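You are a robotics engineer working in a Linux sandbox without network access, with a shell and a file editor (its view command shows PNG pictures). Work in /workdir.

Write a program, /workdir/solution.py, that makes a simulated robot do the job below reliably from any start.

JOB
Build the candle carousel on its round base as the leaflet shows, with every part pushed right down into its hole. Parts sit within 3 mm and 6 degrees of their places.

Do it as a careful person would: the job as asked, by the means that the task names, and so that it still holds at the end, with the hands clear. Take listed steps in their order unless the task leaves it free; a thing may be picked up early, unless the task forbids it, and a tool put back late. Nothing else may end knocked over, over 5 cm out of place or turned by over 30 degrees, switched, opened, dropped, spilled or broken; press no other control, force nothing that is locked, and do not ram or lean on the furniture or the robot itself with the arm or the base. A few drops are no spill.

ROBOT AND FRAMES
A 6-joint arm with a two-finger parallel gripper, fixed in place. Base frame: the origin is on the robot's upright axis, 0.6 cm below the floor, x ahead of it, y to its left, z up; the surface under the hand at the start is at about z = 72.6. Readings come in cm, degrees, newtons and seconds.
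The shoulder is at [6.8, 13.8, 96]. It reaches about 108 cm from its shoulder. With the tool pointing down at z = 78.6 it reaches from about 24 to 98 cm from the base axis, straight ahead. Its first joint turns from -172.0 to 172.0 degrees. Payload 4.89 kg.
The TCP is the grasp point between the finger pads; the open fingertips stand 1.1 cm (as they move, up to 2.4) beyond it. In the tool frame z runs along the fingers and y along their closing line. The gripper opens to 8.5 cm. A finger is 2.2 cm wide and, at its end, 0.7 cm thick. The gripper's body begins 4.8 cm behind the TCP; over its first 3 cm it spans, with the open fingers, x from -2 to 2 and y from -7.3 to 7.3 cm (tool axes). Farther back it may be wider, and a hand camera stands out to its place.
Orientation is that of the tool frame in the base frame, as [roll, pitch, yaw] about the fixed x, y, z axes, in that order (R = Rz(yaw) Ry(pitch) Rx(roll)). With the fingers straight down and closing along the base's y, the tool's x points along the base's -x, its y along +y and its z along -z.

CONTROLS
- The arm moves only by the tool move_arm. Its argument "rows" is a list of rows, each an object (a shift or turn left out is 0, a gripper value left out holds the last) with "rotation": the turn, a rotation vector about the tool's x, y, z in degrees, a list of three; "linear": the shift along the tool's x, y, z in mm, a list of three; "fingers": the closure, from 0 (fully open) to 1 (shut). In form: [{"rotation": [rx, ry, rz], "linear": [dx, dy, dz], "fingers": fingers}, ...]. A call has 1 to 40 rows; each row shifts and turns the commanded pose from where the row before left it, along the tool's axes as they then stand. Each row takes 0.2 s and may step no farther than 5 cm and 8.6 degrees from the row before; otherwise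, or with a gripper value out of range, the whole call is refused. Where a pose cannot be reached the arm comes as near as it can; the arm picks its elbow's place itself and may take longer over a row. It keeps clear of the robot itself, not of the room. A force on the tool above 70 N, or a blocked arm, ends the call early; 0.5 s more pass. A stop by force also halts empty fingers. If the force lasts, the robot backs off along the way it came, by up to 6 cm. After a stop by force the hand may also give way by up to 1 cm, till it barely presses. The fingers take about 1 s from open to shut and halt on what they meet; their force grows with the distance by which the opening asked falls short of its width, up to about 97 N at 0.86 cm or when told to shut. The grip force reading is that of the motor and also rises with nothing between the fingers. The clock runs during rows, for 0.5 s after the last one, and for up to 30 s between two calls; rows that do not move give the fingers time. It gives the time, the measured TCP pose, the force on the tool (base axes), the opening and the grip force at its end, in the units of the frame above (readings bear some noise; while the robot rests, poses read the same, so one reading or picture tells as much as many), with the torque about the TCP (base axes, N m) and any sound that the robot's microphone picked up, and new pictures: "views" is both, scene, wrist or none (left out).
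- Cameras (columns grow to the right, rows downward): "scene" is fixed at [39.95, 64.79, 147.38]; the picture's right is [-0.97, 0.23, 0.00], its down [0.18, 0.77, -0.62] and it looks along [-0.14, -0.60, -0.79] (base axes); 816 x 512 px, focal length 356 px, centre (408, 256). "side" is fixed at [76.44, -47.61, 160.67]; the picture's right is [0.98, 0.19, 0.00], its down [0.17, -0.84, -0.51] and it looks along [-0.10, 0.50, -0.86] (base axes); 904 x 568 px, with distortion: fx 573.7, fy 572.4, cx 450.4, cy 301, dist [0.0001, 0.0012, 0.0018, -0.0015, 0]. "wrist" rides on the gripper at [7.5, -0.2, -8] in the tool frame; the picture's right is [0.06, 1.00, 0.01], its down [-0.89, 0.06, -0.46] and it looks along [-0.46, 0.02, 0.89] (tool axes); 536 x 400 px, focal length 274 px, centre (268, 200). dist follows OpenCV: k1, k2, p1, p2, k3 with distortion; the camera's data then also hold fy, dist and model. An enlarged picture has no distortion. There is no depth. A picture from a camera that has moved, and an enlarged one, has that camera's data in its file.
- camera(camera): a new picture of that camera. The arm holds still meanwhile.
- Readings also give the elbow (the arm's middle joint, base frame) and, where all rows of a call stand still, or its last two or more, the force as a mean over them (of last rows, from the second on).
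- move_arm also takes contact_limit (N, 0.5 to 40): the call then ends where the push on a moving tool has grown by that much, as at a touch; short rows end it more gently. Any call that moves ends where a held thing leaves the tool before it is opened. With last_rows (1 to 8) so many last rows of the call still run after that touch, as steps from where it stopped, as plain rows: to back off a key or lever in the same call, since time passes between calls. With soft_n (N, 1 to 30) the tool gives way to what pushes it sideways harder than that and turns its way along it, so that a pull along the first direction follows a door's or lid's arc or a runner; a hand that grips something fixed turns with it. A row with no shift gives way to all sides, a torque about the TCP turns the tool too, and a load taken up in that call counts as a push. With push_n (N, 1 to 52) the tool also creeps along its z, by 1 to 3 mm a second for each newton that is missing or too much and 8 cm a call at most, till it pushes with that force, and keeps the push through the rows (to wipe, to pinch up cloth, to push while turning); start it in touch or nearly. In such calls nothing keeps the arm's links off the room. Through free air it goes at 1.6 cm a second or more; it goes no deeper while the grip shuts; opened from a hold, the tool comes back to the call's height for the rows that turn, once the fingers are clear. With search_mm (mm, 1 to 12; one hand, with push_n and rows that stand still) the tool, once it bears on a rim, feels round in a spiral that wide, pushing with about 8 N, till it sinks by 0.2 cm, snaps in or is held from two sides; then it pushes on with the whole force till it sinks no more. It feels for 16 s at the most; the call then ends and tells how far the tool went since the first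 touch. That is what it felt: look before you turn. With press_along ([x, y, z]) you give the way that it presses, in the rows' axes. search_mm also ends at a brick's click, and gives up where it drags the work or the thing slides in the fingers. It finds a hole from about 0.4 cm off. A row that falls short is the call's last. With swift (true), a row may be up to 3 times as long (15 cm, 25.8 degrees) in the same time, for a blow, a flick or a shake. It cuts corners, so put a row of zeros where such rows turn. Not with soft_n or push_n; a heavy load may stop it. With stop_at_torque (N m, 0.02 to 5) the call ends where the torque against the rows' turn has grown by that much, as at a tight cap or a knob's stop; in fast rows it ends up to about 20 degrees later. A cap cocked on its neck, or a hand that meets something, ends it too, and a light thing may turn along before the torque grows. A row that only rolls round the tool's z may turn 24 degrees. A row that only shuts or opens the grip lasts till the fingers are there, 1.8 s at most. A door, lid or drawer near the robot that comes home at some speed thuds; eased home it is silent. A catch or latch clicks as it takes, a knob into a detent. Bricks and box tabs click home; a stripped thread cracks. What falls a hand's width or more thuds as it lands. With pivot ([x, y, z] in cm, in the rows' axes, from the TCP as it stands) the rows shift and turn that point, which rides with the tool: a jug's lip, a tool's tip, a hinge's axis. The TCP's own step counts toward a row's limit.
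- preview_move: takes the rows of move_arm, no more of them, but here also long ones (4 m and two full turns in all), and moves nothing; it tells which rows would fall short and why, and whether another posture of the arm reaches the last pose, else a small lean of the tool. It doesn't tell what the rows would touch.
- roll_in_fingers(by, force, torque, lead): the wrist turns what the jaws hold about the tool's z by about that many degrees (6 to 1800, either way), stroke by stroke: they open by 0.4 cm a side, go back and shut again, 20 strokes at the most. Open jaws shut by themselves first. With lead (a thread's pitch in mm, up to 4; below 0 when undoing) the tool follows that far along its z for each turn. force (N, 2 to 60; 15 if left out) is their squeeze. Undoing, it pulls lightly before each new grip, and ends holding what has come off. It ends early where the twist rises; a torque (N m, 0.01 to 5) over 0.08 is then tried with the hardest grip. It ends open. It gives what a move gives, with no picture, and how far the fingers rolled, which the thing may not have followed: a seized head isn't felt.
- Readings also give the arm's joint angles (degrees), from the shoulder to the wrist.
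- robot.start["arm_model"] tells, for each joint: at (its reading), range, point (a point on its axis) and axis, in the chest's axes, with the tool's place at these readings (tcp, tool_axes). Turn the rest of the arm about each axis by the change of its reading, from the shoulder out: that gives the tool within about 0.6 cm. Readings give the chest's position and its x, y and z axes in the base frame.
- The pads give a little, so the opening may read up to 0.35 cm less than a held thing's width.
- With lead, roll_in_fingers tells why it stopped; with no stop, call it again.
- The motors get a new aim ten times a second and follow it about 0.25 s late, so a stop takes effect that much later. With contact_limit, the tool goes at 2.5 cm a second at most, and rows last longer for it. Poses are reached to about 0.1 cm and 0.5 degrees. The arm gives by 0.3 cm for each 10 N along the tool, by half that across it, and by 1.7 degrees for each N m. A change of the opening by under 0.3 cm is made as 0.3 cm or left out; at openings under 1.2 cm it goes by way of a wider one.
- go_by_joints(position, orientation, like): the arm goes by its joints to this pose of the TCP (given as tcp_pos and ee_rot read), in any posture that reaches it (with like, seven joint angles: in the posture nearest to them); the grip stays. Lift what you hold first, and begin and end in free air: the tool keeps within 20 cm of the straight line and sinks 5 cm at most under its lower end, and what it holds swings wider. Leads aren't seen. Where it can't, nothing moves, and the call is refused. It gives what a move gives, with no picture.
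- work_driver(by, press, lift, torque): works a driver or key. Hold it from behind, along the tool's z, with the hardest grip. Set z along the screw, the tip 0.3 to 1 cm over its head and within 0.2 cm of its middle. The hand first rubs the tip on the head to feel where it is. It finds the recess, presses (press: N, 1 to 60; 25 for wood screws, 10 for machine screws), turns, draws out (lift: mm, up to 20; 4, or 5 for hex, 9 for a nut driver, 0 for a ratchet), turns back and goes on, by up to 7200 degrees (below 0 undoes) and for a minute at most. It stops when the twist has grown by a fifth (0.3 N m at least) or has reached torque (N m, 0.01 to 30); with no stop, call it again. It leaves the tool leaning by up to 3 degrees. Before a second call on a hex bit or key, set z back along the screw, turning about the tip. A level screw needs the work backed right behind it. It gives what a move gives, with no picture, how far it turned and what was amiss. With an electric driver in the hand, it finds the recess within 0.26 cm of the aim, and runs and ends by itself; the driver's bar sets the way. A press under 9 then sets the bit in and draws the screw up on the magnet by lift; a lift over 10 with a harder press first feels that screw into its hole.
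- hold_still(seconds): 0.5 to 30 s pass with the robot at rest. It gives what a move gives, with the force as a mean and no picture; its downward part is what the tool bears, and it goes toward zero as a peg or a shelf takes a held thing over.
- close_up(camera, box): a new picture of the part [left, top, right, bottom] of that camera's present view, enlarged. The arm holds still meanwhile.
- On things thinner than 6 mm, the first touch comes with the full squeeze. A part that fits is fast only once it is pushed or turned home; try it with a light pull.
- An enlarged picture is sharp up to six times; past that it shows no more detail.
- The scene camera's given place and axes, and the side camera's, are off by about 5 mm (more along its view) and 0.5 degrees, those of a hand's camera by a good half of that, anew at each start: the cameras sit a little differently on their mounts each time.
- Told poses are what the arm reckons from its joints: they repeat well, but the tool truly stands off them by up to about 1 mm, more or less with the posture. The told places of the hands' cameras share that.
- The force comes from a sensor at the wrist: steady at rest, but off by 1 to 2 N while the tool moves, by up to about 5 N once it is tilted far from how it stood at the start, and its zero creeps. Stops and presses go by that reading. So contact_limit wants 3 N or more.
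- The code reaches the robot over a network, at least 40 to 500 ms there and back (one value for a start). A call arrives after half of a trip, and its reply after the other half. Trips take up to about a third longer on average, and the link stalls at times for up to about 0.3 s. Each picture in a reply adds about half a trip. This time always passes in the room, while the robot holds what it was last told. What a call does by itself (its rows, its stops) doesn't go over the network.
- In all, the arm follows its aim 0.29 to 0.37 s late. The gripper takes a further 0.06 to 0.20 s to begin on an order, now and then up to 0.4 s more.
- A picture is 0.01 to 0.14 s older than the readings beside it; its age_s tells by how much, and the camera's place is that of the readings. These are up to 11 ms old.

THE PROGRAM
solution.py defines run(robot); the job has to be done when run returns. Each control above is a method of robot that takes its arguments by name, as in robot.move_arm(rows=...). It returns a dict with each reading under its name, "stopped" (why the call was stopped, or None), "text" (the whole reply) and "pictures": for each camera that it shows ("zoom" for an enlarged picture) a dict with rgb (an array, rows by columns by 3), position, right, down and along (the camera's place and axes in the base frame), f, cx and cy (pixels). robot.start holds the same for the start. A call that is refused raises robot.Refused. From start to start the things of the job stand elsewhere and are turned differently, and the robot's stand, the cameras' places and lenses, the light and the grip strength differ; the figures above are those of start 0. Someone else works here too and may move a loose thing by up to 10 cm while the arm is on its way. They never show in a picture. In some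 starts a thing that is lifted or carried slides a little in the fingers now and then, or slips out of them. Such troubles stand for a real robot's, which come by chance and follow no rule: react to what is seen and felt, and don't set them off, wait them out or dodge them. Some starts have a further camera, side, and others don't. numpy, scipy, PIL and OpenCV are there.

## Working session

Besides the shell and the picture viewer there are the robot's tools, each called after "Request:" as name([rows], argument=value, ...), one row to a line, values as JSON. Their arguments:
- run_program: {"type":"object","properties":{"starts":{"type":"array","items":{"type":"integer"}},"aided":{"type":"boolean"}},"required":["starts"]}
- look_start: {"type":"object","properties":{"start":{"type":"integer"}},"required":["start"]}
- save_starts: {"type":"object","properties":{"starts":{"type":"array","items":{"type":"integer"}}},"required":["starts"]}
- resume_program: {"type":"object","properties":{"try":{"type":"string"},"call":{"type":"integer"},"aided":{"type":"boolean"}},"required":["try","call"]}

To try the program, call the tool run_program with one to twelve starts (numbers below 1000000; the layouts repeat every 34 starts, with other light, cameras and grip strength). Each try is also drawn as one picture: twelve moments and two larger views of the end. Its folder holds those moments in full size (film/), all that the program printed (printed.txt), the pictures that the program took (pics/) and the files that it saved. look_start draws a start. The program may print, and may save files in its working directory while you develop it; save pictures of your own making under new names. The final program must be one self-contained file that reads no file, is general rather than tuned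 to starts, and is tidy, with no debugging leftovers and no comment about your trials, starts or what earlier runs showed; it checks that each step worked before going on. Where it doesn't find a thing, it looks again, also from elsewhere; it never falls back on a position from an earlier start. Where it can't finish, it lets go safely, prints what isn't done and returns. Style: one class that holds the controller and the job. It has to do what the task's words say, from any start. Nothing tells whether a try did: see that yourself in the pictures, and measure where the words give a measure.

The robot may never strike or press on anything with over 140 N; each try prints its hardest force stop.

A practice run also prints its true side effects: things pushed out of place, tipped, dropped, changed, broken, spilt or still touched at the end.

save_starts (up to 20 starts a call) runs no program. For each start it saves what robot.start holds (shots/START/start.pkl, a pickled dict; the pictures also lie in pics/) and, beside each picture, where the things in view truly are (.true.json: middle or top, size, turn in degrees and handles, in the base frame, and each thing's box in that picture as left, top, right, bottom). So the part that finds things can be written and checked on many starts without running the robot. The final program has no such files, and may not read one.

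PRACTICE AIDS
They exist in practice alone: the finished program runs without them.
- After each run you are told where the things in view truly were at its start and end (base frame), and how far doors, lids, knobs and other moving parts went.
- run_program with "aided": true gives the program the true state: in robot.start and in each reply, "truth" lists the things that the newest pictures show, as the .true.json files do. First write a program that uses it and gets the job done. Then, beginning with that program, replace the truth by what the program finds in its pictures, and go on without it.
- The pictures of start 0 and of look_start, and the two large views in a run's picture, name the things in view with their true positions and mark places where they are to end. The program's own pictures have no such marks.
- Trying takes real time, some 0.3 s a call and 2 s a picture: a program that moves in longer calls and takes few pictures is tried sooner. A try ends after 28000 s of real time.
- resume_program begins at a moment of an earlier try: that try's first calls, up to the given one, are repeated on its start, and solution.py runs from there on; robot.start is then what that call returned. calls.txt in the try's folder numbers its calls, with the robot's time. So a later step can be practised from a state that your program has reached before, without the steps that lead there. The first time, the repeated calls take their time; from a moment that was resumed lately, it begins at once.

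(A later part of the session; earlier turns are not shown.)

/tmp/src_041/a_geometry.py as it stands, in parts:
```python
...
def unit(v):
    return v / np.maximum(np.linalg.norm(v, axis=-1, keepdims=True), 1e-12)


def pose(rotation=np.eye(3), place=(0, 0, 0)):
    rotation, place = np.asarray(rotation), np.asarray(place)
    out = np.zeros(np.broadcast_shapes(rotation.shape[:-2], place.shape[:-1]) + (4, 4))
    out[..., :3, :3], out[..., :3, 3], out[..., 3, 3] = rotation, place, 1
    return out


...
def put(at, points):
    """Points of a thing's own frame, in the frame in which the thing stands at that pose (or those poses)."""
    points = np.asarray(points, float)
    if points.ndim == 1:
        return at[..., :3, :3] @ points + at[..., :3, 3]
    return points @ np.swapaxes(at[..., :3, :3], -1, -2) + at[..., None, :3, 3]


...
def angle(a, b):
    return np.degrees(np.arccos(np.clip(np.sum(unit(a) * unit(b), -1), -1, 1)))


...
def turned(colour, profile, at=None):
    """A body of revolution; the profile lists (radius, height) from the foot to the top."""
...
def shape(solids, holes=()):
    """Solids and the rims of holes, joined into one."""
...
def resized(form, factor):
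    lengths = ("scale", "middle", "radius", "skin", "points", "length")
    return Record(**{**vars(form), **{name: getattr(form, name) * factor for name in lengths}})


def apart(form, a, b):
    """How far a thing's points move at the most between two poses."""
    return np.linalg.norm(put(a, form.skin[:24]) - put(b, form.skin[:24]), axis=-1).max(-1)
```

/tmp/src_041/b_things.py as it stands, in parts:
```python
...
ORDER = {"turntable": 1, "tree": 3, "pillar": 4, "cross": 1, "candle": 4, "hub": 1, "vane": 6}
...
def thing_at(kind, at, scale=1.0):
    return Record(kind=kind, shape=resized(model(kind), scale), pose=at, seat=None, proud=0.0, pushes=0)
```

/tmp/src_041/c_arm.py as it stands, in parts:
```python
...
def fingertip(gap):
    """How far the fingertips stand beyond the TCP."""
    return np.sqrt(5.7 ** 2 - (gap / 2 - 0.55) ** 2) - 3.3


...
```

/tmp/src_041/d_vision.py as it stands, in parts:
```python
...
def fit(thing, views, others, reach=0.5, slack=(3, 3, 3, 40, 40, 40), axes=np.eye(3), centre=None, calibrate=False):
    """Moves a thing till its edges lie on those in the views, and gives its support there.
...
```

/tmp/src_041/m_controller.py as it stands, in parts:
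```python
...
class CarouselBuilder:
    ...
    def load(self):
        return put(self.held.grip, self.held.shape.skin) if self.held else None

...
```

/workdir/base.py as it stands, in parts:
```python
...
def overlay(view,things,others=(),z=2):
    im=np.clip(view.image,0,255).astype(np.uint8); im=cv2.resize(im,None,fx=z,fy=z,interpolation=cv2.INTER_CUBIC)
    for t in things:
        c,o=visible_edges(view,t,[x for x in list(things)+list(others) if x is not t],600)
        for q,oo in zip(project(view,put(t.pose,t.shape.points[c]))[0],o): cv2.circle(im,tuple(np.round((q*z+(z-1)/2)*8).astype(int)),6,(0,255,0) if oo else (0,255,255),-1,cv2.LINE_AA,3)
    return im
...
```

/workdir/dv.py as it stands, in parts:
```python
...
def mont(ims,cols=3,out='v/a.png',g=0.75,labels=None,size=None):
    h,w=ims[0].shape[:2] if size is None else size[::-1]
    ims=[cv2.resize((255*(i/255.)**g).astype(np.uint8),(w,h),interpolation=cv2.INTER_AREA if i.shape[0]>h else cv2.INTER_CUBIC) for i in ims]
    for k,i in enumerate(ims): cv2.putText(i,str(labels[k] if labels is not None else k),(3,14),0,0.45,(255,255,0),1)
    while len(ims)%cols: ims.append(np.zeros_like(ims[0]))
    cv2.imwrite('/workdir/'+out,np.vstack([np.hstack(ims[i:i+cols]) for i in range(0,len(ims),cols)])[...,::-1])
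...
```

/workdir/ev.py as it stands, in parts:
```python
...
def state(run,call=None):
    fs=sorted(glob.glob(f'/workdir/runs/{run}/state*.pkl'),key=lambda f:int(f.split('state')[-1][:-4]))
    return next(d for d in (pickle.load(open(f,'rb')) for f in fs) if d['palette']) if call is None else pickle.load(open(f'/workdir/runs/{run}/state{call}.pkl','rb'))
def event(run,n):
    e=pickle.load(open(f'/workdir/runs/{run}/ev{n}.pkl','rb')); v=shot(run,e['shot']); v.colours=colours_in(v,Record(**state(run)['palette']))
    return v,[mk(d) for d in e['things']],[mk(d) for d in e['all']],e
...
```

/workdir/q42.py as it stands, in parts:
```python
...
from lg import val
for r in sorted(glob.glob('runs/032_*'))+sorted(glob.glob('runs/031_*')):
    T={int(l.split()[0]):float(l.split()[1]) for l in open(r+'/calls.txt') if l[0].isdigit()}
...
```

```bash
cd /workdir && cat lg.py; ls runs | tail -12; for d in runs/042_*; do echo "== $d"; grep -c . $d/calls.txt; grep -h "TROUBLE" $d/log.txt; grep -h sorted $d/log.txt | tail -1; tail -2 $d/log.txt; done
```

```text
import sys,re,glob
def val(l,k):
    m=re.search(k+r'=(\[[^\]]*\]|\S+)',l); 
    if not m: return None
    s=m.group(1)
    return [float(x) for x in s[1:-1].split()] if s[0]=='[' else s
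for run in sys.argv[1:]:
  for f in sorted(glob.glob(f'/workdir/runs/{run}/log.txt')):
    print('#',f.split('/')[-2]); cur=''
    for l in open(f):
        l=l.rstrip(); w=l.split()
        if l.startswith('=='):
            if cur: print(cur)
            cur=f'{w[1][:4]}{w[2]} c{w[4]}'
            if w[1]=='None': cur+=' '+' '.join(w[5:])
            continue
        if len(w)<3 or not w[0].isdigit(): continue
        t=w[2]
        if t=='before': cur+=f' #{w[0]} t{float(val(l,"tilt")):.0f} ${float(val(l,"cost")):.1f}'+(f' skew{val(l,"skew")}' if float(val(l,"skew")) else '')
        elif t=='grip':
            if val(l,'slid')=='True': cur+=f' SLID#{w[0]}{val(l,"move")}'
        elif t=='down': cur+=f' d{val(l,"off")[2]:.2f}'
        elif t=='push': cur+=f' p{val(l,"off")[2]:.2f}/{val(l,"force")[2]:.0f}'
        elif t=='seated': cur+=f' s{max(val(l,"support")):.2f}'
        elif t=='sorted': cur+=f' #{w[0]} SORT n{len(w)-4} '+' '.join(x for x in l.split('proud=')[1].split()[:-1] if abs(float(x[2:]))>0.13)+(' '+w[-1])*(w[-1]!='parts=20')
        elif t=='review' and float(val(l,'support'))<0.38: cur+=f' low:{val(l,"kind")}{val(l,"support")}'
        elif t in('TROUBLE','NOTE','PREVIEW','laid'): cur+=' '+l[:110]
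    print(cur)
039_start374
040_start374
041_start374
042_start374
042_start4175
042_start5004
042_start5008
042_start5022
042_start5024
042_start5026
042_start5027
042_start784
== runs/042_start374
695
332 c692 sorted proud=tu-0.01 ca-0.01 ca0.03 ca-0.04 ca0.01 cr0.15 tr-0.01 tr-0.01 tr-0.00 hu-0.01 va0.03 va0.03 va0.00 va0.03 va0.03 pi0.03 pi0.02 pi0.06 pi0.03 va0.02 parts=20
== None 20 call 695 parts 20 real 1836 cpu 168
TRUTH tu0 tr0 tr0 tr0 pi0 pi0 pi0 pi0 cr1 ca0 ca0 ca4 ca0 hu0 va3 va4
== runs/042_start4175
704
329 c701 sorted proud=tu-0.01 ca0.02 ca0.01 ca0.02 ca-0.02 cr0.03 tr-0.01 tr-0.02 tr-0.01 hu0.01 va0.04 va0.02 va0.01 va-0.00 pi0.05 pi0.02 pi0.01 pi0.04 va0.03 va0.02 parts=20
== None 20 call 704 parts 20 real 2031 cpu 191
TRUTH tu0 tr0 tr0 tr0 pi0 pi0 pi0 pi0 cr0 ca0 ca1 ca0 ca1 hu0 va3 va3
== runs/042_start5004
653
320 c650 sorted proud=tu-0.00 ca-0.04 ca-0.01 ca-0.01 ca0.02 cr0.03 tr0.00 tr-0.00 tr-0.01 hu-0.01 va0.04 va-0.01 va0.03 va0.04 va0.02 va0.03 pi0.02 pi0.01 pi0.03 pi0.05 parts=20
== None 20 call 653 parts 20 real 1777 cpu 173
TRUTH tu0 tr0 tr0 tr0 pi0 pi0 pi0 pi0 cr0 ca0 ca0 ca0 ca1 hu0 va3 va3
== runs/042_start5008
861
291 c613 TROUBLE what=the fingers didn't get the vane
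316 c685 TROUBLE what=the fingers didn't get the vane
412 c858 sorted proud=tu-0.02 ca0.06 ca0.06 ca0.01 ca0.03 cr0.03 tr0.02 tr0.01 tr0.02 hu0.00 va0.03 va0.00 va0.03 va0.01 va0.02 pi0.01 pi0.03 pi0.01 pi0.03 va0.03 parts=20
== None 20 call 861 parts 20 real 2239 cpu 255
TRUTH tu0 tr0 tr0 tr0 pi0 pi0 pi0 pi0 cr0 ca4 ca1 ca2 ca1 hu0 va3 va3
== runs/042_start5022
740
363 c737 sorted proud=tu-0.00 ca0.04 ca0.11 ca0.08 ca0.15 cr0.08 tr0.04 tr0.13 tr0.00 va-0.03 va-0.07 va0.02 va-0.08 va0.01 hu0.10 pi-0.06 pi0.18 pi0.01 pi0.10 va-0.07 parts=20
== None 20 call 740 parts 20 real 1880 cpu 236
TRUTH tu0 tr0 tr0 tr0 pi0 pi0 pi0 pi0 cr0 ca0 ca2 ca0 ca0 hu1 va4 va3
== runs/042_start5024
695
335 c692 sorted proud=tu-0.02 ca-0.04 ca-0.01 ca-0.03 ca-0.00 cr0.04 tr0.01 tr0.01 tr-0.00 hu0.00 va0.03 va0.04 va0.02 va0.00 va0.01 pi0.02 pi0.02 pi0.04 pi0.00 va0.02 parts=20
== None 20 call 695 parts 20 real 1936 cpu 173
TRUTH tu0 tr0 tr0 tr0 pi0 pi0 pi0 pi0 cr0 ca0 ca1 ca0 ca0 hu0 va3 va3
== runs/042_start5026
649
319 c646 sorted proud=ca0.02 ca-0.01 ca0.01 ca0.00 cr0.03 tr0.02 tr0.03 tr0.02 hu0.01 va0.03 va0.00 va0.03 va0.02 va0.01 tu-0.02 va0.04 pi0.02 pi0.01 pi0.03 pi0.02 parts=20
== None 20 call 649 parts 20 real 1761 cpu 159
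TRUTH tu0 tr0 tr0 tr0 pi0 pi0 pi0 pi0 cr0 ca1 ca0 ca0 ca0 hu0 va3 va3
== runs/042_start5027
808
115 c335 TROUBLE what=the fingers didn't get the cross
378 c805 sorted proud=tu-0.00 ca-0.04 ca0.03 ca0.04 ca0.00 tr0.02 tr0.01 hu-0.01 va-0.00 va0.02 va0.00 va0.04 va-0.00 pi0.05 pi0.03 pi0.02 pi0.02 tr-0.00 cr0.04 va0.04 parts=20
== None 20 call 808 parts 20 real 1920 cpu 220
TRUTH tu0 tr0 tr0 tr0 pi0 pi0 pi0 pi0 cr0 ca0 ca0 ca0 ca0 hu0 va3 va3
== runs/042_start784
837
274 c637 TROUBLE what=the vane slipped out of the fingers
363 c834 sorted proud=tu0.01 ca0.02 ca0.00 ca-0.03 ca-0.03 cr0.08 tr0.04 tr-0.02 tr0.02 hu0.02 va0.02 va0.02 va0.01 va-0.00 pi0.04 pi0.10 pi0.03 pi0.03 va-0.03 va-0.01 parts=20
== None 20 call 837 parts 20 real 2314 cpu 225
TRUTH tu0 tr0 tr0 tr0 pi0 pi0 pi0 pi0 cr0 ca0 ca1 ca0 ca0 hu2 va3 va4
```

```bash
cd /workdir && ls runs/042_start374 | grep -v -E "^(shot|ev|state)[0-9]+" ; cat tr.py; cat > q70.py <<'E'
import pickle,glob,re,sys,numpy as np
np.set_printoptions(suppress=True,precision=2,linewidth=200)
for d in sorted(glob.glob('runs/0[34][0-9]_*')):
    fs=sorted(glob.glob(d+'/shot*.pkl'),key=lambda s:int(re.findall(r'(\d+)\.pkl',s)[0]))
    if len(fs)<100: continue
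    T=pickle.load(open(fs[-1],'rb'))['truth']
    if not T: continue
    tt=[t for t in T if 'turntable' in t['name']]
    if not tt: continue
    c=np.array(tt[0]['centre'])
    out=[]
    for t in T:
        if 'candle' in t['name']:
            p=np.array(t['centre'])-c
            out.append('%.2f/%.2f/t%s'%(np.hypot(*p[:2]),p[2],t['tilt']))
    print(d[5:],*out)
print(T[0])
E
python3 q70.py
```

```text
calls.txt
film
film.png
log.txt
pics
printed.txt
solution.py
from ev import *
run,name,c0,c1=sys.argv[1],sys.argv[2],int(sys.argv[3]),int(sys.argv[4])
last=None
for i in range(len(glob.glob(f'runs/{run}/shot*.pkl'))):
    a=pickle.load(open(f'runs/{run}/shot{i}.pkl','rb'))
    if c0<=a['call']<=c1:
        s=' | '.join(f"{t['centre']} y{t['yaw']:.0f} t{t['tilt']} {t['foot_top_z']}" for t in a['truth'] or [] if any(n in t['name'] for n in name.split(',')))
        if s!=last: print(f's{i} c{a["call"]}',s)
        last=s
031_start1263 9.10/-5.10/t0 8.88/-5.10/t0 8.86/-5.10/t0 9.00/-5.10/t0
031_start1401 8.72/-4.90/t1 8.66/-4.90/t2 8.73/-4.90/t0 8.51/-4.90/t1
031_start1810 31.47/71.40/t0 35.77/71.40/t0 50.19/71.40/t0 55.17/71.40/t0
031_start2287 18.99/-7.10/t0 17.50/-7.10/t0 15.83/-7.10/t0 16.15/-7.10/t0
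031_start2425 8.73/-5.00/t0 8.87/-5.00/t1 8.80/-5.00/t1 8.95/-5.00/t0
031_start2834 8.96/-5.10/t1 8.90/-5.10/t1 8.92/-5.10/t0 9.03/-5.10/t1
031_start3311 8.44/-4.90/t0 8.44/-4.90/t0 8.44/-4.90/t0 8.36/-4.90/t0
031_start3448 8.49/-4.80/t0 8.63/-4.80/t2 8.56/-4.80/t0 8.49/-4.80/t0
031_start374 19.73/-6.80/t0 16.22/-6.80/t0 16.34/-6.80/t0 17.43/-6.80/t0
031_start784 9.06/-5.20/t0 9.04/-5.10/t1 8.98/-5.20/t0 8.98/-5.10/t0
032_start1005 9.00/-5.10/t0 9.00/-5.10/t0 8.92/-5.10/t0 9.06/-5.10/t0
032_start1263 9.10/-5.10/t1 8.88/-5.10/t0 8.94/-5.10/t0 9.00/-5.10/t1
032_start1401 8.59/-4.90/t1 8.72/-4.90/t1 8.59/-4.90/t0 8.66/-4.90/t0
032_start1482 8.54/-4.80/t1 8.46/-4.80/t1 8.48/-4.80/t0 8.46/-4.80/t0
032_start1810 8.41/-4.70/t0 8.44/-4.70/t1 8.27/-4.70/t0 8.30/-4.70/t0
032_start2027 8.42/-4.70/t2 8.42/-4.70/t0 8.36/-4.70/t1 8.36/-4.70/t0
032_start2096 8.71/-4.90/t1 8.71/-4.90/t0 8.64/-4.90/t0 8.64/-4.90/t1
032_start2287 8.28/-4.70/t0 8.35/-4.70/t0 8.35/-4.70/t0 8.28/-4.70/t0
032_start374 8.70/-5.00/t0 8.88/-5.00/t0 8.58/-5.00/t0 8.77/-5.00/t0
032_start460 8.85/-5.00/t0 8.85/-5.00/t1 8.85/-5.00/t0 8.79/-5.00/t0
035_start4103 8.59/-4.90/t1 8.53/-4.90/t0 8.59/-4.90/t0 8.59/-4.90/t0
035_start4139 33.72/-2.30/t0 31.04/-2.30/t0 33.77/-2.30/t0 33.89/-2.30/t0
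035_start4212 8.67/-5.00/t0 8.75/-5.00/t1 8.67/-5.00/t1 8.75/-5.00/t1
035_start4248 8.77/-4.90/t0 8.77/-4.90/t1 8.63/-4.90/t0 8.63/-4.90/t0
035_start4283 21.18/-6.50/t0 18.00/-6.50/t0 15.63/-6.50/t0 18.76/-6.50/t0
035_start4301 22.23/-6.50/t0 15.38/-6.50/t0 16.33/-6.50/t0 16.92/-6.50/t0
035_start4337 8.92/-5.10/t0 9.06/-5.10/t1 9.06/-5.10/t0 8.97/-5.10/t1
035_start4374 8.71/-4.90/t1 8.71/-4.90/t0 8.64/-4.90/t0 8.64/-4.90/t0
035_start4393 8.59/-4.90/t0 8.66/-4.90/t0 8.66/-4.90/t0 8.59/-4.90/t0
035_start4423 8.43/-4.80/t1 8.36/-4.80/t0 8.29/-4.80/t0 8.22/-4.80/t0
035_start4469 8.35/-4.90/t1 8.49/-4.90/t1 8.42/-4.90/t0 8.49/-4.90/t1
038_start374 17.98/-17.80/t0 15.30/-17.80/t0 19.93/-19.20/t60 20.67/-17.80/t0
038_start4103 8.39/-4.90/t1 8.53/-4.90/t0 8.51/-4.90/t0 8.58/-4.90/t0
038_start4139 8.71/-4.90/t3 8.71/-5.00/t1 8.70/-5.00/t0 8.78/-5.00/t0
038_start4175 8.96/-5.10/t0 9.13/-5.10/t1 8.91/-5.10/t0 8.99/-5.10/t0
038_start4283 8.51/-4.80/t1 8.54/-4.80/t0 8.54/-4.80/t0 8.46/-4.80/t0
038_start4301 8.38/-4.70/t0 8.44/-4.80/t0 8.44/-4.80/t1 8.44/-4.80/t1
038_start65 8.98/-5.20/t0 8.96/-5.20/t1 8.98/-5.20/t0 8.98/-5.20/t0
042_start374 8.61/-4.90/t0 8.80/-4.90/t0 8.97/-4.90/t4 8.71/-4.90/t0
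042_start4175 9.00/-5.10/t0 9.00/-5.10/t1 8.94/-5.10/t0 9.00/-5.10/t1
042_start5004 8.66/-4.90/t0 8.58/-4.90/t0 8.58/-4.90/t0 8.61/-4.90/t1
042_start5008 8.59/-4.70/t4 8.54/-4.80/t1 8.53/-4.80/t2 8.46/-4.80/t1
042_start5022 8.46/-4.80/t0 8.51/-4.80/t2 8.46/-4.80/t0 8.46/-4.80/t0
042_start5024 8.63/-5.00/t0 8.68/-5.00/t1 8.71/-5.00/t0 8.85/-5.00/t0
042_start5026 9.06/-5.10/t1 8.99/-5.10/t0 8.99/-5.10/t0 8.92/-5.10/t0
042_start5027 8.68/-5.00/t0 8.77/-5.00/t0 8.65/-5.00/t0 8.82/-5.00/t0
042_start784 9.00/-5.20/t0 9.12/-5.10/t1 8.98/-5.20/t0 8.90/-5.10/t0
{'name': 'carousel turntable', 'centre': [58.8, 30.8, 83.8], 'size': [10.0, 10.0, 20.1], 'yaw': -38.0, 'tilt': 0, 'foot_top_z': [73.7, 93.9]}
```

```bash
cd /workdir && cat > q71.py <<'E'
import pickle,glob,re,sys,numpy as np
run,name=sys.argv[1:3]
last=None
for i in range(len(glob.glob(f'runs/{run}/shot*.pkl'))):
    a=pickle.load(open(f'runs/{run}/shot{i}.pkl','rb'))
    T=[t for t in a['truth'] or [] if name in t['name']]
    tt=[t for t in a['truth'] or [] if 'turntable' in t['name']]
    if tt: c=np.array(tt[0]['centre'])
    T=[t for t in T if np.linalg.norm((np.array(t['centre'])-c)[:2])<10.5] if i>30 else []
    if not T: continue
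    seen=globals().setdefault('S',{})
    for t in T:
        key=tuple(np.round(np.array(t['centre'][:2])/6).astype(int)) if name!='cross' else 0
        s=f"{t['centre']} t{t['tilt']} {t['foot_top_z']}"
        if seen.get(key)!=s: print(f's{i} c{a["call"]}',key and tuple(map(int,key)),s)
        seen[key]=s
E
python3 q71.py 042_start374 candle | tail -32; python3 lg.py 042_start374 | tail -16 | cut -c1-200; python3 q71.py 042_start5008 candle | tail -32; python3 lg.py 042_start5008 | tail -20| cut -c1-200
```

```text
s91 c376 (13, 1) [76.9, 8.9, 82.6] t0 [78.7, 86.4]
s92 c378 (13, 2) [77.1, 9.0, 81.3] t1 [77.5, 85.2]
s93 c387 (13, 2) [77.0, 9.0, 79.1] t0 [75.2, 82.9]
s96 c400 (12, -1) [74.4, -3.2, 82.8] t3 [78.9, 86.7]
s97 c402 (12, -1) [74.4, -3.3, 81.6] t3 [77.7, 85.5]
s98 c411 (13, 1) [77.1, 8.9, 79.1] t0 [75.2, 82.9]
s98 c411 (12, -1) [74.4, -3.2, 79.1] t5 [75.2, 83.0]
s101 c423 (11, 2) [65.0, 12.0, 82.6] t0 [78.7, 86.4]
s102 c425 (11, 2) [65.2, 11.9, 81.4] t0 [77.6, 85.3]
s103 c433 (11, 2) [65.1, 11.9, 79.1] t0 [75.2, 82.9]
s106 c445 (10, 0) [62.1, -0.1, 82.6] t0 [78.8, 86.5]
s107 c447 (10, 0) [62.1, 0.0, 81.4] t0 [77.5, 85.2]
s108 c456 (10, 0) [62.2, -0.1, 79.1] t0 [75.2, 82.9]
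s108 c456 (12, -1) [74.3, -3.2, 79.1] t5 [75.2, 83.0]
s132 c550 (12, -1) [74.3, -3.2, 79.1] t4 [75.2, 83.0]
pill3 c266 #90 t20 $0.3 d-1.23 p0.03/13 s0.59 #110 SORT n8 
cros0 c301 #111 t0 $1.2 d-0.25 p5.28/15 SLID#120[-0.34, 0.01, -0.31] 122 c332 NOTE move=[0.05 0.06 0.00] turn=[0.02 0.12 0.13] 123 c333 NOTE top=0.62 down=5.68 p5.86/23 p5.73/36 p5.70/38 p4.53/39 p3.4
cand0 c363 #147 t20 $0.3 d-1.44 p0.06/14 s0.78
cand1 c387 #158 t20 $0.3 SLID#160[-0.06, -0.07, 0.62] d-0.68 p-0.13/8 p-0.13/15 s0.74
cand2 c411 #170 t20 $0.3 d-1.44 p0.06/16 s0.81
cand3 c433 #181 t20 $0.3 d-1.55 p-0.05/16 s0.80 #206 SORT n13 cr0.15
hub0 c468 #207 t0 $0.4 d-1.73 p-0.37/11 SLID#216[-0.2, -0.0, -0.37] s0.71 #234 SORT n14 cr0.14
vane0 c505 #235 t4 $2.2 d-1.24 p-0.01/6 s0.62
vane1 c528 #246 t4 $2.5 d-1.20 p0.03/5 s0.66
vane2 c550 #257 t4 $2.4 d-1.22 p-0.04/6 p-0.04/7 s0.60
vane3 c573 #269 t30 $2.6 d-1.16 p-0.01/6 p-0.02/7 s0.67
vane4 c596 #281 t29 $5.1 d-0.05 d-1.18 p0.03/6 p-0.02/7 p-0.04/7 s0.36
vane5 c625 #295 t6 $9.1 skew25.00 298 c653 laid parts=20 moved=0.37
vane5 c653 #299 t30 $5.1 d-1.18 p0.04/6 s0.81 #332 SORT n20 cr0.15
None20 c692 parts 20 real 1828 cpu 168
None20 c695 parts 20 real 1836 cpu 168
s93 c378 (12, 6) [72.5, 35.0, 81.1] t0 [77.4, 84.9]
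s94 c380 (12, 6) [72.6, 34.8, 79.8] t0 [76.0, 83.5]
s95 c390 (12, 6) [72.6, 34.9, 77.6] t1 [73.8, 81.4]
s98 c403 (12, 4) [71.3, 22.9, 81.3] t2 [77.5, 85.1]
s99 c405 (12, 4) [71.4, 22.9, 80.0] t2 [76.2, 83.7]
s100 c416 (12, 6) [72.7, 34.9, 77.6] t1 [73.8, 81.4]
s100 c416 (12, 4) [71.4, 23.0, 77.6] t2 [73.8, 81.4]
s103 c428 (10, 6) [60.7, 36.2, 81.1] t1 [77.3, 84.9]
s104 c430 (10, 6) [60.6, 36.2, 79.8] t1 [76.0, 83.6]
s105 c441 (10, 6) [60.8, 36.2, 77.6] t1 [73.8, 81.4]
s108 c453 (10, 4) [59.2, 24.1, 81.3] t3 [77.5, 85.1]
s109 c455 (10, 4) [59.2, 24.0, 80.0] t3 [76.3, 83.8]
s110 c469 (10, 4) [59.4, 24.1, 77.7] t4 [73.9, 81.5]
s110 c469 (12, 4) [71.4, 22.9, 77.6] t2 [73.8, 81.4]
s110 c469 (10, 6) [60.7, 36.2, 77.6] t1 [73.8, 81.4]
s140 c592 (12, 4) [71.4, 23.0, 77.6] t2 [73.8, 81.4]
cros0 c306 #113 t0 $1.4 d-0.29 p5.41/18 p1.96/18 p0.26/24 128 c339 NOTE move=[0.02 0.03 0.00] turn=[-0.37 0.40 0.37] 129 c340 NOTE top=0.77 down=0.22 p0.23/21 p0.14/23 p0.07/24 p0.05/24 s0.67 #147 SOR
cand0 c365 #148 t20 $0.4 d-0.85 p0.07/10 p0.08/16 s0.82
cand1 c390 #160 t20 $0.3 SLID#162[0.01, -0.05, 0.37] d-0.58 d-1.06 p0.17/12 p-0.07/14 p-0.07/15 s0.77
cand2 c416 #174 t20 $0.3 d-0.41 d-1.17 p0.09/14 p0.09/16 s0.82
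cand3 c441 #187 t20 $0.3 SLID#189[0.01, -0.01, 0.54] d-0.45 d-1.15 p0.26/14 p0.19/14 p0.12/14 p0.07/14 p-0.02/14 p-0.11/14 s0.65 #218 SORT n13 
hub0 c481 #219 t0 $0.5 d-1.64 p0.00/13 s0.73 #245 SORT n14 
vane0 c517 #246 t4 $2.2 d-1.24 p-0.01/6 s0.71
vane1 c539 #257 t4 $2.6 d-1.32 p-0.12/6 s0.65
vane2 c561 #268 t4 $2.6 d-1.25 p-0.07/6 s0.65
vane3 c583 #279 t3 $2.6 d-1.27 p-0.07/6 s0.69
vane4 c606 #290 t30 $8.1 291 c613 TROUBLE what=the fingers didn't get the vane
vane4 c613 293 c679 NOTE stayed=0.71 moved=0.72 by=0.05 #314 SORT n18 
vane4 c679 #315 t31 $8.3 316 c685 TROUBLE what=the fingers didn't get the vane
vane4 c685 #338 SORT n18 
vane4 c751 #339 t31 $9.0 SLID#341[0.14, -0.03, 0.23] d-1.36 p-0.21/6 s0.83
vane5 c773 #350 t5 $9.4 skew25.00 353 c800 laid parts=20 moved=0.44
vane5 c800 #354 t32 $5.1 d-1.30 p-0.13/6 p-0.17/7 s0.84 #387 SORT n20 
None20 c836 parts 20 real 2160 cpu 246 388 c837 NOTE top=0.81 down=-0.01 p-0.00/12 #412 SORT n20 
None20 c858 parts 20 real 2232 cpu 255
None20 c861 parts 20 real 2239 cpu 255
```

```bash
cd /workdir && cat ev.py | head -40; cat > q72.py <<'E'
from ev import *
import re
for d in sorted(glob.glob('runs/04[2-9]_*')+glob.glob('runs/038_*')+glob.glob('runs/032_*')):
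    fs=sorted(glob.glob(d+'/state*.pkl'),key=lambda s:int(re.findall(r'(\d+)\.pkl',s)[0]))
    D=pickle.load(open(fs[-1],'rb'))
    fs=sorted(glob.glob(d+'/shot*.pkl'),key=lambda s:int(re.findall(r'(\d+)\.pkl',s)[0]))
    T=pickle.load(open(fs[-1],'rb'))['truth']
    out=[]
    for p in D['parts']:
        if p['kind']=='candle' and p['seat'] is not None:
            c=put(p['pose'],3.9*Z)
            t=min(T,key=lambda t:np.linalg.norm(np.array(t['centre'])-c))
            out.append('%.1f/%d'%(angle(p['pose'][:3,2],Z),t['tilt']))
    out.append('|')
    for k in ORDER:
        v=[angle(p['pose'][:3,2],Z) for p in D['parts'] if p['kind']==k and p['seat'] is not None]
        if v and k!='candle': out.append('%s %.1f'%(k[:2],max(v)))
    print(d[5:],*out)
E
python3 q72.py; grep -E "^(159|160|161|162|163) " runs/042_start374/log.txt; grep -E "^(161|162|163|164|165|188|189|190|191|192) " runs/042_start5008/log.txt
```

```text
from base import *
def shot(run,i):
    a=pickle.load(open(f'/workdir/runs/{run}/shot{i}.pkl','rb')); p=dict(a['pic']); p['rgb']=cv2.imdecode(p['rgb'],1)
    v=view_of(p,a['mount'],a['tool'],a['gap']); v.truth=a['truth']; v.raw=p; return v
def mk(d):
    t=thing_at(d['kind'],d['pose'],d['scale']); t.seat=d['seat']; return t
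def state(run,call=None):
    fs=sorted(glob.glob(f'/workdir/runs/{run}/state*.pkl'),key=lambda f:int(f.split('state')[-1][:-4]))
    return next(d for d in (pickle.load(open(f,'rb')) for f in fs) if d['palette']) if call is None else pickle.load(open(f'/workdir/runs/{run}/state{call}.pkl','rb'))
def event(run,n):
    e=pickle.load(open(f'/workdir/runs/{run}/ev{n}.pkl','rb')); v=shot(run,e['shot']); v.colours=colours_in(v,Record(**state(run)['palette']))
    return v,[mk(d) for d in e['things']],[mk(d) for d in e['all']],e
if __name__=='__main__':
    ims=[];lab=[]
    for a in sys.argv[1:]:
        if '_' in a: run=a; continue
        if a[0]=='s': ims.append(shot(run,int(a[1:])).raw['rgb']); lab.append(a); continue
        v,th,al,e=event(run,int(a)); ims.append(overlay(v,th,[t for t in al if all(t.kind!=q.kind or apart(t.shape,t.pose,q.pose)>1.5 for q in th)],2)); lab.append(a+e['tag'])
    mont(ims,min(len(ims),3 if len(ims)<7 else 4),labels=lab,size=(536,400) if len(ims)<7 else (402,300))
def builder(run,call=None):
    D=state(run,call); b=CarouselBuilder.__new__(CarouselBuilder)
    b.fixed,b.parts=[mk(d) for d in D['fixed']],[mk(d) for d in D['parts']]
    b.tray,b.mount,b.scale,b.palette=b.fixed[0],D['mount'],D['scale'],Record(**D['palette'])
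    if len(b.fixed) < 4: b.fixed.append(thing_at('base', b.tray.pose, b.scale))
    b.leaflet, b.base = b.fixed[2:]
    b.held=None; b.failures=b.idle=0; b.chance=np.random.default_rng(0); return b
def shots(run,c0,c1,b):
    out=[]
    for i in range(len(glob.glob(f'/workdir/runs/{run}/shot*.pkl'))):
        c=pickle.load(open(f'/workdir/runs/{run}/shot{i}.pkl','rb'))['call']
        if c0<c<=c1:
            v=shot(run,i); v.eye=view_of(v.raw,b.mount).eye; v.colours=colours_in(v,b.palette); v.n=i; out.append(v)
    return out
032_start1005 0.3/0 0.2/0 0.3/0 0.1/0 | tu 0.1 tr 0.4 pi 0.1 cr 0.1 hu 0.6 va 3.5
032_start1263 0.7/0 0.5/0 0.8/1 0.7/1 | tu 0.1 tr 0.4 pi 0.2 cr 0.1 hu 0.4 va 3.7
032_start1401 1.3/1 1.2/1 0.1/0 0.3/0 | tu 0.4 tr 0.8 pi 0.3 cr 0.3 hu 1.3 va 3.7
032_start1482 1.4/1 0.6/0 1.0/1 0.3/0 | tu 0.1 tr 0.5 pi 0.2 cr 0.1 hu 1.4 va 4.5
032_start1810 0.4/0 0.1/0 0.2/1 0.3/0 | tu 0.2 tr 0.3 pi 0.6 cr 0.1 hu 0.6 va 3.9
032_start2027 0.3/1 0.4/0 1.4/2 0.5/0 | tu 0.0 tr 0.4 pi 0.2 cr 0.1 hu 0.7 va 4.3
032_start2096 1.0/1 0.7/1 0.3/0 0.0/0 | tu 0.1 tr 0.4 pi 0.4 cr 0.1 hu 1.0 va 4.1
032_start2287 0.6/0 0.6/0 0.1/0 0.2/0 | tu 0.1 tr 0.4 pi 0.3 cr 0.2 hu 0.4 va 4.0
032_start374 0.1/0 0.5/0 0.1/0 0.1/0 | tu 1.0 tr 1.5 pi 0.2 cr 0.1 hu 3.1 va 6.2
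032_start460 0.4/0 0.0/0 0.3/0 0.4/1 | tu 0.1 tr 0.4 pi 0.1 cr 0.1 hu 0.2 va 3.3
038_start374 | tu 2.3 tr 2.7 pi 0.2
038_start4103 0.5/0 0.3/0 0.2/0 1.1/1 | tu 0.2 tr 0.6 pi 0.5 cr 0.3 hu 0.6 va 3.6
038_start4139 0.3/0 0.7/1 0.8/0 2.5/3 | tu 0.2 tr 0.6 pi 0.2 cr 0.2 hu 0.4 va 3.6
038_start4175 0.2/0 0.3/0 1.4/1 0.2/0 | tu 0.2 tr 0.3 pi 0.1 cr 0.1 hu 2.9 va 6.4
038_start4283 0.7/0 0.5/1 0.3/0 0.4/0 | tu 0.0 tr 0.2 pi 0.2 cr 0.1 hu 0.8 va 3.8
038_start4301 1.2/1 0.4/0 0.4/0 0.9/1 | tu 0.2 tr 0.6 pi 0.2 cr 0.3 hu 0.8 va 3.8
038_start65 1.5/0 0.2/0 0.6/0 0.9/1 | tu 0.3 tr 0.9 pi 0.5 cr 0.0 hu 0.5 va 4.3
038_start784 |
042_start374 0.4/0 4.3/4 0.2/0 0.3/0 | tu 0.2 tr 0.7 pi 0.2 cr 1.2 hu 0.5 va 3.6
042_start4175 0.6/1 0.5/1 0.1/0 0.3/0 | tu 0.1 tr 0.4 pi 0.1 cr 0.1 hu 0.7 va 3.6
042_start5004 0.7/0 0.2/0 1.0/1 0.3/0 | tu 0.1 tr 0.4 pi 0.1 cr 0.1 hu 0.1 va 3.7
042_start5008 3.3/4 1.8/2 0.8/1 1.2/1 | tu 0.0 tr 0.3 pi 0.1 cr 0.1 hu 0.3 va 3.8
042_start5022 0.1/0 2.4/0 2.3/2 0.4/0 | tu 0.4 tr 1.5 pi 0.5 cr 0.2 hu 1.3 va 6.5
042_start5024 0.3/0 0.5/0 0.3/0 0.9/1 | tu 0.1 tr 0.4 pi 0.1 cr 0.2 hu 0.3 va 3.8
042_start5026 0.2/0 0.7/1 0.3/0 0.6/0 | tu 0.1 tr 0.5 pi 0.1 cr 0.0 hu 0.5 va 3.3
042_start5027 0.3/0 0.4/0 0.4/0 0.4/0 | tu 0.2 tr 0.5 pi 0.3 cr 0.1 hu 0.7 va 4.1
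042_start784 0.1/0 0.1/0 0.6/1 0.6/0 | tu 0.0 tr 0.7 pi 0.3 cr 0.3 hu 1.1 va 4.7
159 c395 shut error=[-0.02 -0.07 -0.08] gap=0.01 force=[-0.40 -0.55 0.43] squeeze=24.40
160 c397 grip slid=True support=[0.53 0.66] move=[-0.06 -0.07 0.62] turn=[-0.39 2.78 -0.16]
161 c400 grip slid=False support=[0.66 0.66] move=[0.01 0.02 0.00] turn=[0.05 0.22 -0.11]
162 c402 holder support=0.60 samples=145 move=[0.05 -0.01 -0.03] turn=[0.00 0.00 -0.03]
163 c402 grip slid=False support=[0.62 0.62] move=[-0.02 0.00 0.00] turn=[0.00 0.14 -0.01]
161 c398 shut error=[0.03 -0.00 0.00] gap=-0.05 force=[0.23 0.09 0.79] squeeze=63.70
162 c400 grip slid=True support=[0.55 0.67] move=[0.01 -0.05 0.37] turn=[-0.13 1.81 -0.00]
163 c403 grip slid=False support=[0.67 0.67] move=[-0.02 0.01 -0.00] turn=[0.09 -0.08 -0.17]
164 c405 holder support=0.59 samples=137 move=[0.07 0.02 -0.03] turn=[0.00 0.00 -0.01]
165 c405 grip slid=False support=[0.62 0.62] move=[0.02 0.02 0.00] turn=[0.03 0.05 -0.05]
188 c448 shut error=[0.05 -0.01 0.03] gap=0.00 force=[0.19 0.26 -0.03] squeeze=63.50
189 c450 grip slid=True support=[0.51 0.66] move=[0.01 -0.01 0.54] turn=[-0.29 2.94 0.15]
190 c453 grip slid=False support=[0.67 0.67] move=[-0.02 -0.01 -0.00] turn=[0.07 0.01 -0.14]
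191 c455 holder support=0.60 samples=136 move=[0.10 -0.04 -0.00] turn=[0.00 0.00 0.09]
192 c455 grip slid=False support=[0.65 0.65] move=[0.00 -0.02 -0.00] turn=[0.04 0.10 -0.07]
```

```bash
cd /workdir && cat base.py | head -50; cat > q73.py <<'E'
from ev import *
ims=[]
for run,n in [('042_start374',160),('042_start5008',189)]:
    v,th,al,e=event(run,n)
    t0=min((t for t in al if t.kind=='candle'),key=lambda t:apart(t.shape,t.pose,th[0].pose))
    tr=min((t for t in v.truth if 'candle' in t['name']),key=lambda t:np.linalg.norm(np.array(t['centre'])-put(t0.pose,3.9*Z)))
    print(tr, put(t0.pose,4*t0.shape.scale*Z), angle(t0.pose[:3,2],Z), put(th[0].pose,4*t0.shape.scale*Z), v.eye[:3,3])
    ims+=[v.raw['rgb'],overlay(v,[t0],[],2),overlay(v,th,[],2)]
mont(ims,3,size=(536,400))
E
python3 q73.py
```

```text
import glob,pickle,time,os,sys
_src=''.join(open(f).read() for f in sorted(glob.glob('/workdir/src/[a-y]_*.py'))); open('/tmp/all.py','w').write(_src); exec(compile(_src,'/tmp/all.py','exec'))
from dv import load,mont,Rof
np.set_printoptions(suppress=True,linewidth=200,precision=3)
def overlay(view,things,others=(),z=2):
    im=np.clip(view.image,0,255).astype(np.uint8); im=cv2.resize(im,None,fx=z,fy=z,interpolation=cv2.INTER_CUBIC)
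    for t in things:
        c,o=visible_edges(view,t,[x for x in list(things)+list(others) if x is not t],600)
        for q,oo in zip(project(view,put(t.pose,t.shape.points[c]))[0],o): cv2.circle(im,tuple(np.round((q*z+(z-1)/2)*8).astype(int)),6,(0,255,0) if oo else (0,255,255),-1,cv2.LINE_AA,3)
    return im
def survey(run):
    D=load(run); vs=[view_of(a['pic'],D['mount'],a['tool'],a['gap']) for a in D['log']]
    fx=[thing_at(k,D['tray'],D['scale']) for k in ('tray',)]
    return D,vs,fx
KIND={'carousel turntable':'turntable','small turned tree':'tree','turned pillar':'pillar','carousel cross':'cross','thin candle':'candle','vane hub':'hub','wooden vane':'vane'}
def truths(D):
    T={}
    for a in D['log']:
        tr=a.get('truth') or []
        for t in (tr['things'] if isinstance(tr,dict) else tr):
            if t['name'] in KIND: T[(t['name'],tuple(np.round(t['centre'])))]=t
    return list(T.values())
DBG=0
LOG=MARK=lambda *a,**k:None
def offline(run):
    D,vs,fx=survey(run); b=CarouselBuilder.__new__(CarouselBuilder); b.scale=D['scale']; b.fixed=[]; b.set_tray(D['tray']); b.held=None; b.failures=0; b.chance=np.random.default_rng(0)
    P=[thing_at(k,p,D['scale'] if k!='leaflet' else 1) for k,p in pickle.load(open(f'runs/{run}/parts.pkl','rb'))]
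    b.fixed.append(P[0]); b.parts=P[1:]; return b
{'name': 'thin candle', 'centre': [64.8, 22.5, 80.3], 'size': [1.4, 1.4, 7.7], 'yaw': 4.0, 'tilt': 0, 'foot_top_z': [76.4, 84.2]} [64.806 22.427 80.311] 0.4195179622029337 [64.414 22.749 80.062] [74.434 17.209 88.123]
{'name': 'thin candle', 'centre': [42.9, 33.9, 78.9], 'size': [1.3, 1.3, 7.5], 'yaw': 163.0, 'tilt': 0, 'foot_top_z': [75.2, 82.7]} [42.951 33.856 79.005] 0.1859691922300774 [42.558 33.946 78.72 ] [52.707 32.216 86.266]
```

View /workdir/v/a.png

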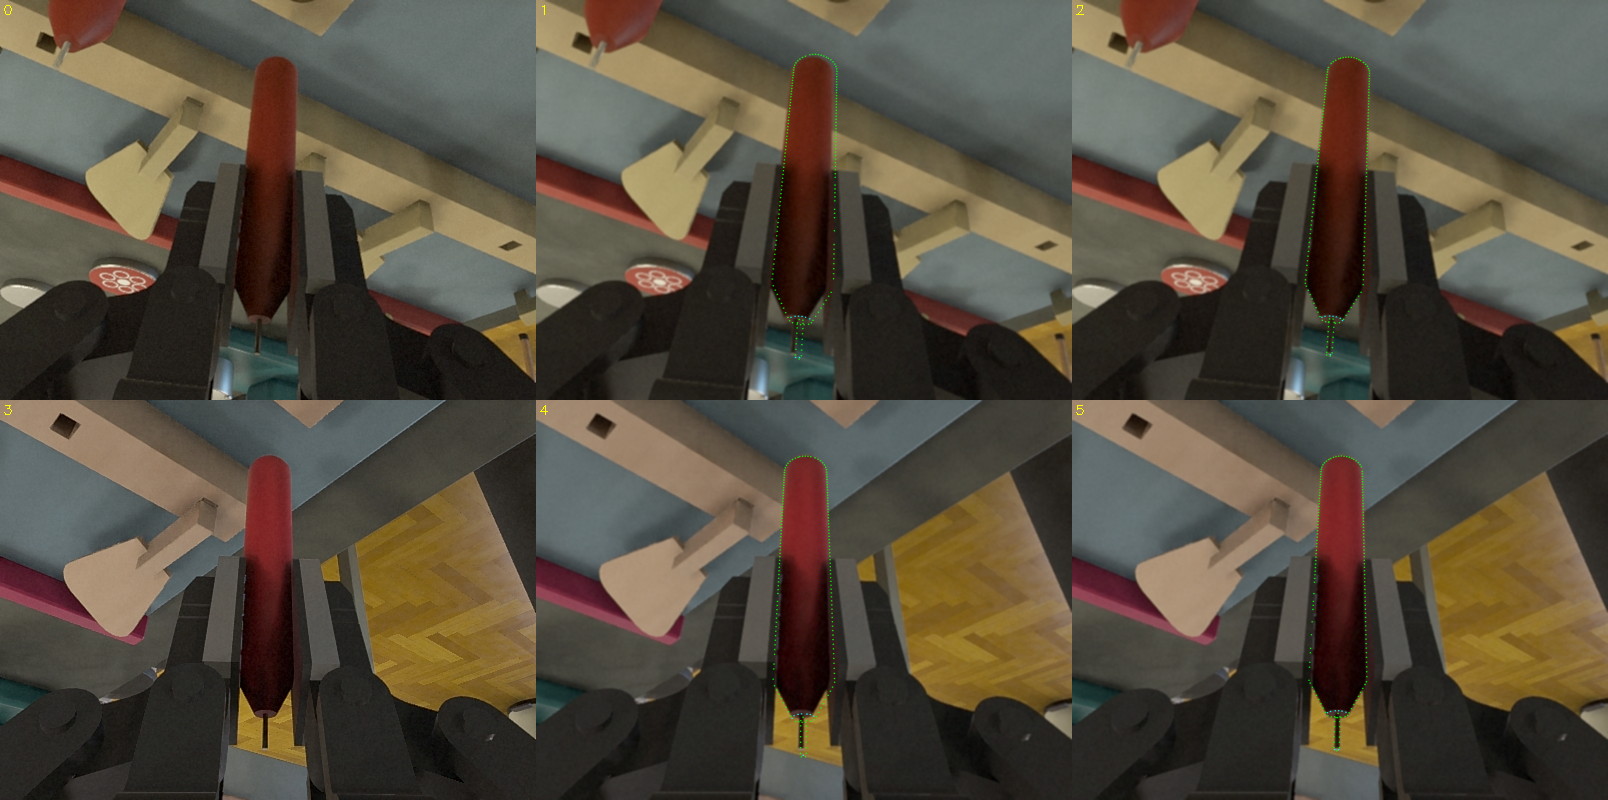

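```bash
cd /workdir && cat > q74.py <<'E'
from ev import *
import re
cases=[]
for d in sorted(glob.glob('runs/042_*')):
    run=d[5:]; kind=None; prev=None
    for l in open(d+'/log.txt'):
        w=l.split()
        if l.startswith('=='): kind=w[1]
        elif kind=='candle' and len(w)>2:
            if w[2]=='grip' and prev=='shut':
                v,th,al,e=event(run,int(w[0]))
                t0=min((t for t in al if t.kind=='candle'),key=lambda t:apart(t.shape,t.pose,th[0].pose))
                closing=v.tool[:3,1]; pads=put(v.tool,(fingertip(v.gap)-0.7)*Z); across=unit(np.cross(closing,pads-v.eye[:3,3]))
                cases.append((v,t0,np.stack([across,closing,np.cross(across,closing)],1),pads))
            prev=w[2]
print(len(cases))
cases=cases[::2]
def trial(p):
    r0,r1,zc,rt,zt,rf,zf=p
    sh=shape([turned("red", [(rf, 0), (r0, zf), (r1, zc), (rt, zt)]), turned("white", [(0.06, zt), (0.06, 8.75)])])
    S=[]
    for v,t0,axes,pads in cases:
        t=thing_at('candle',t0.pose,t0.shape.scale); t.shape=resized(sh,t0.shape.scale)
        S.append(fit(t,[v],[],0.3,(0.1,0.1,0,1,0.2,1),axes,centre=pads).support)
    return np.mean(S)
p=np.array([0.7,0.64,7.22,0.25,8,0.58,0.15]); best=trial(p); print(trial([0.7,0.7,7.22,0.25,8,0.58,0.15]),best)
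for step in (1,0.5):
  for i,s in enumerate([0.02,0.02,0.06,0.03,0.04,0.04,0.06]):
    for sg in (1,-1):
        while True:
            q=p.copy(); q[i]+=sg*s*step; b=trial(q)
            if b>best: p,best=q,b
            else: break
  print(p,best)
E
OMP_NUM_THREADS=1 python3 q74.py
```

```text
36
0.6337780195509708 0.6778968373190444
[0.68 0.62 7.28 0.25 7.96 0.58 0.21] 0.69107593045695
[0.7   0.61  7.31  0.235 7.96  0.6   0.21 ] 0.705154913600012
```

```bash
cd /workdir && python3 - <<'E'
s=open('q74.py').read()
s=s.replace("r0,r1,zc,rt,zt,rf,zf=p","r0,r1,zc,rt,zt,rf,zf,rm,zm,zw=p").replace("(r0, zf), (r1","(r0, zf), (rm, zm), (r1").replace("(0.06, 8.75)","(0.06, zw)")
s=s.replace("p=np.array([0.7,0.64,7.22,0.25,8,0.58,0.15]); best=trial(p); print(trial([0.7,0.7,7.22,0.25,8,0.58,0.15]),best)","p=np.array([0.7,0.6,7.31,0.235,7.96,0.6,0.21,0.69,4.0,8.75]); best=trial(p); print(best)")
s=s.replace("[0.02,0.02,0.06,0.03,0.04,0.04,0.06]","[0.02,0.02,0.06,0.03,0.04,0.04,0.06,0.02,1.0,0.06]").replace("(1,0.5)","(1,0.5,0.5)")
open('q74.py','w').write(s)
E
OMP_NUM_THREADS=1 python3 q74.py; grep -h -A3 "== candle" runs/042_*/log.txt | grep shut | awk '{print $7,$NF}' | tr '\n' ';'
```

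```text
36
0.7004588683351579
[0.7   0.6   7.31  0.265 7.96  0.6   0.21  0.67  3.    8.63 ] 0.7161957880278644
[0.7   0.6   7.31  0.235 7.96  0.6   0.21  0.69  2.5   8.63 ] 0.7229632005206081
[0.69  0.6   7.31  0.235 7.96  0.6   0.18  0.69  2.5   8.66 ] 0.7241926950701508
gap=0.01 squeeze=25.20;gap=0.01 squeeze=24.40;gap=-0.05 squeeze=24.90;gap=-0.05 squeeze=24.40;gap=-0.01 squeeze=69.70;gap=-0.05 squeeze=70.10;gap=-0.01 squeeze=69.60;gap=-0.05 squeeze=70.00;gap=-0.05 squeeze=34.40;gap=-0.01 squeeze=34.60;gap=-0.01 squeeze=34.70;gap=-0.01 squeeze=35.10;gap=0.00 squeeze=64.00;gap=-0.05 squeeze=63.70;gap=-0.05 squeeze=64.00;gap=0.00 squeeze=63.50;gap=0.01 squeeze=50.00;gap=0.01 squeeze=49.90;gap=-0.05 squeeze=49.60;gap=0.01 squeeze=49.70;gap=-0.03 squeeze=87.70;gap=0.00 squeeze=87.70;gap=-0.03 squeeze=87.60;gap=0.00 squeeze=87.40;gap=-0.02 squeeze=60.50;gap=-0.02 squeeze=60.80;gap=0.01 squeeze=60.90;gap=-0.02 squeeze=60.40;gap=-0.00 squeeze=77.90;gap=-0.04 squeeze=77.40;gap=-0.00 squeeze=77.30;gap=-0.04 squeeze=77.10;gap=-0.01 squeeze=60.40;gap=-0.01 squeeze=60.30;gap=-0.01 squeeze=61.00;gap=-0.01 squeeze=60.90;
```

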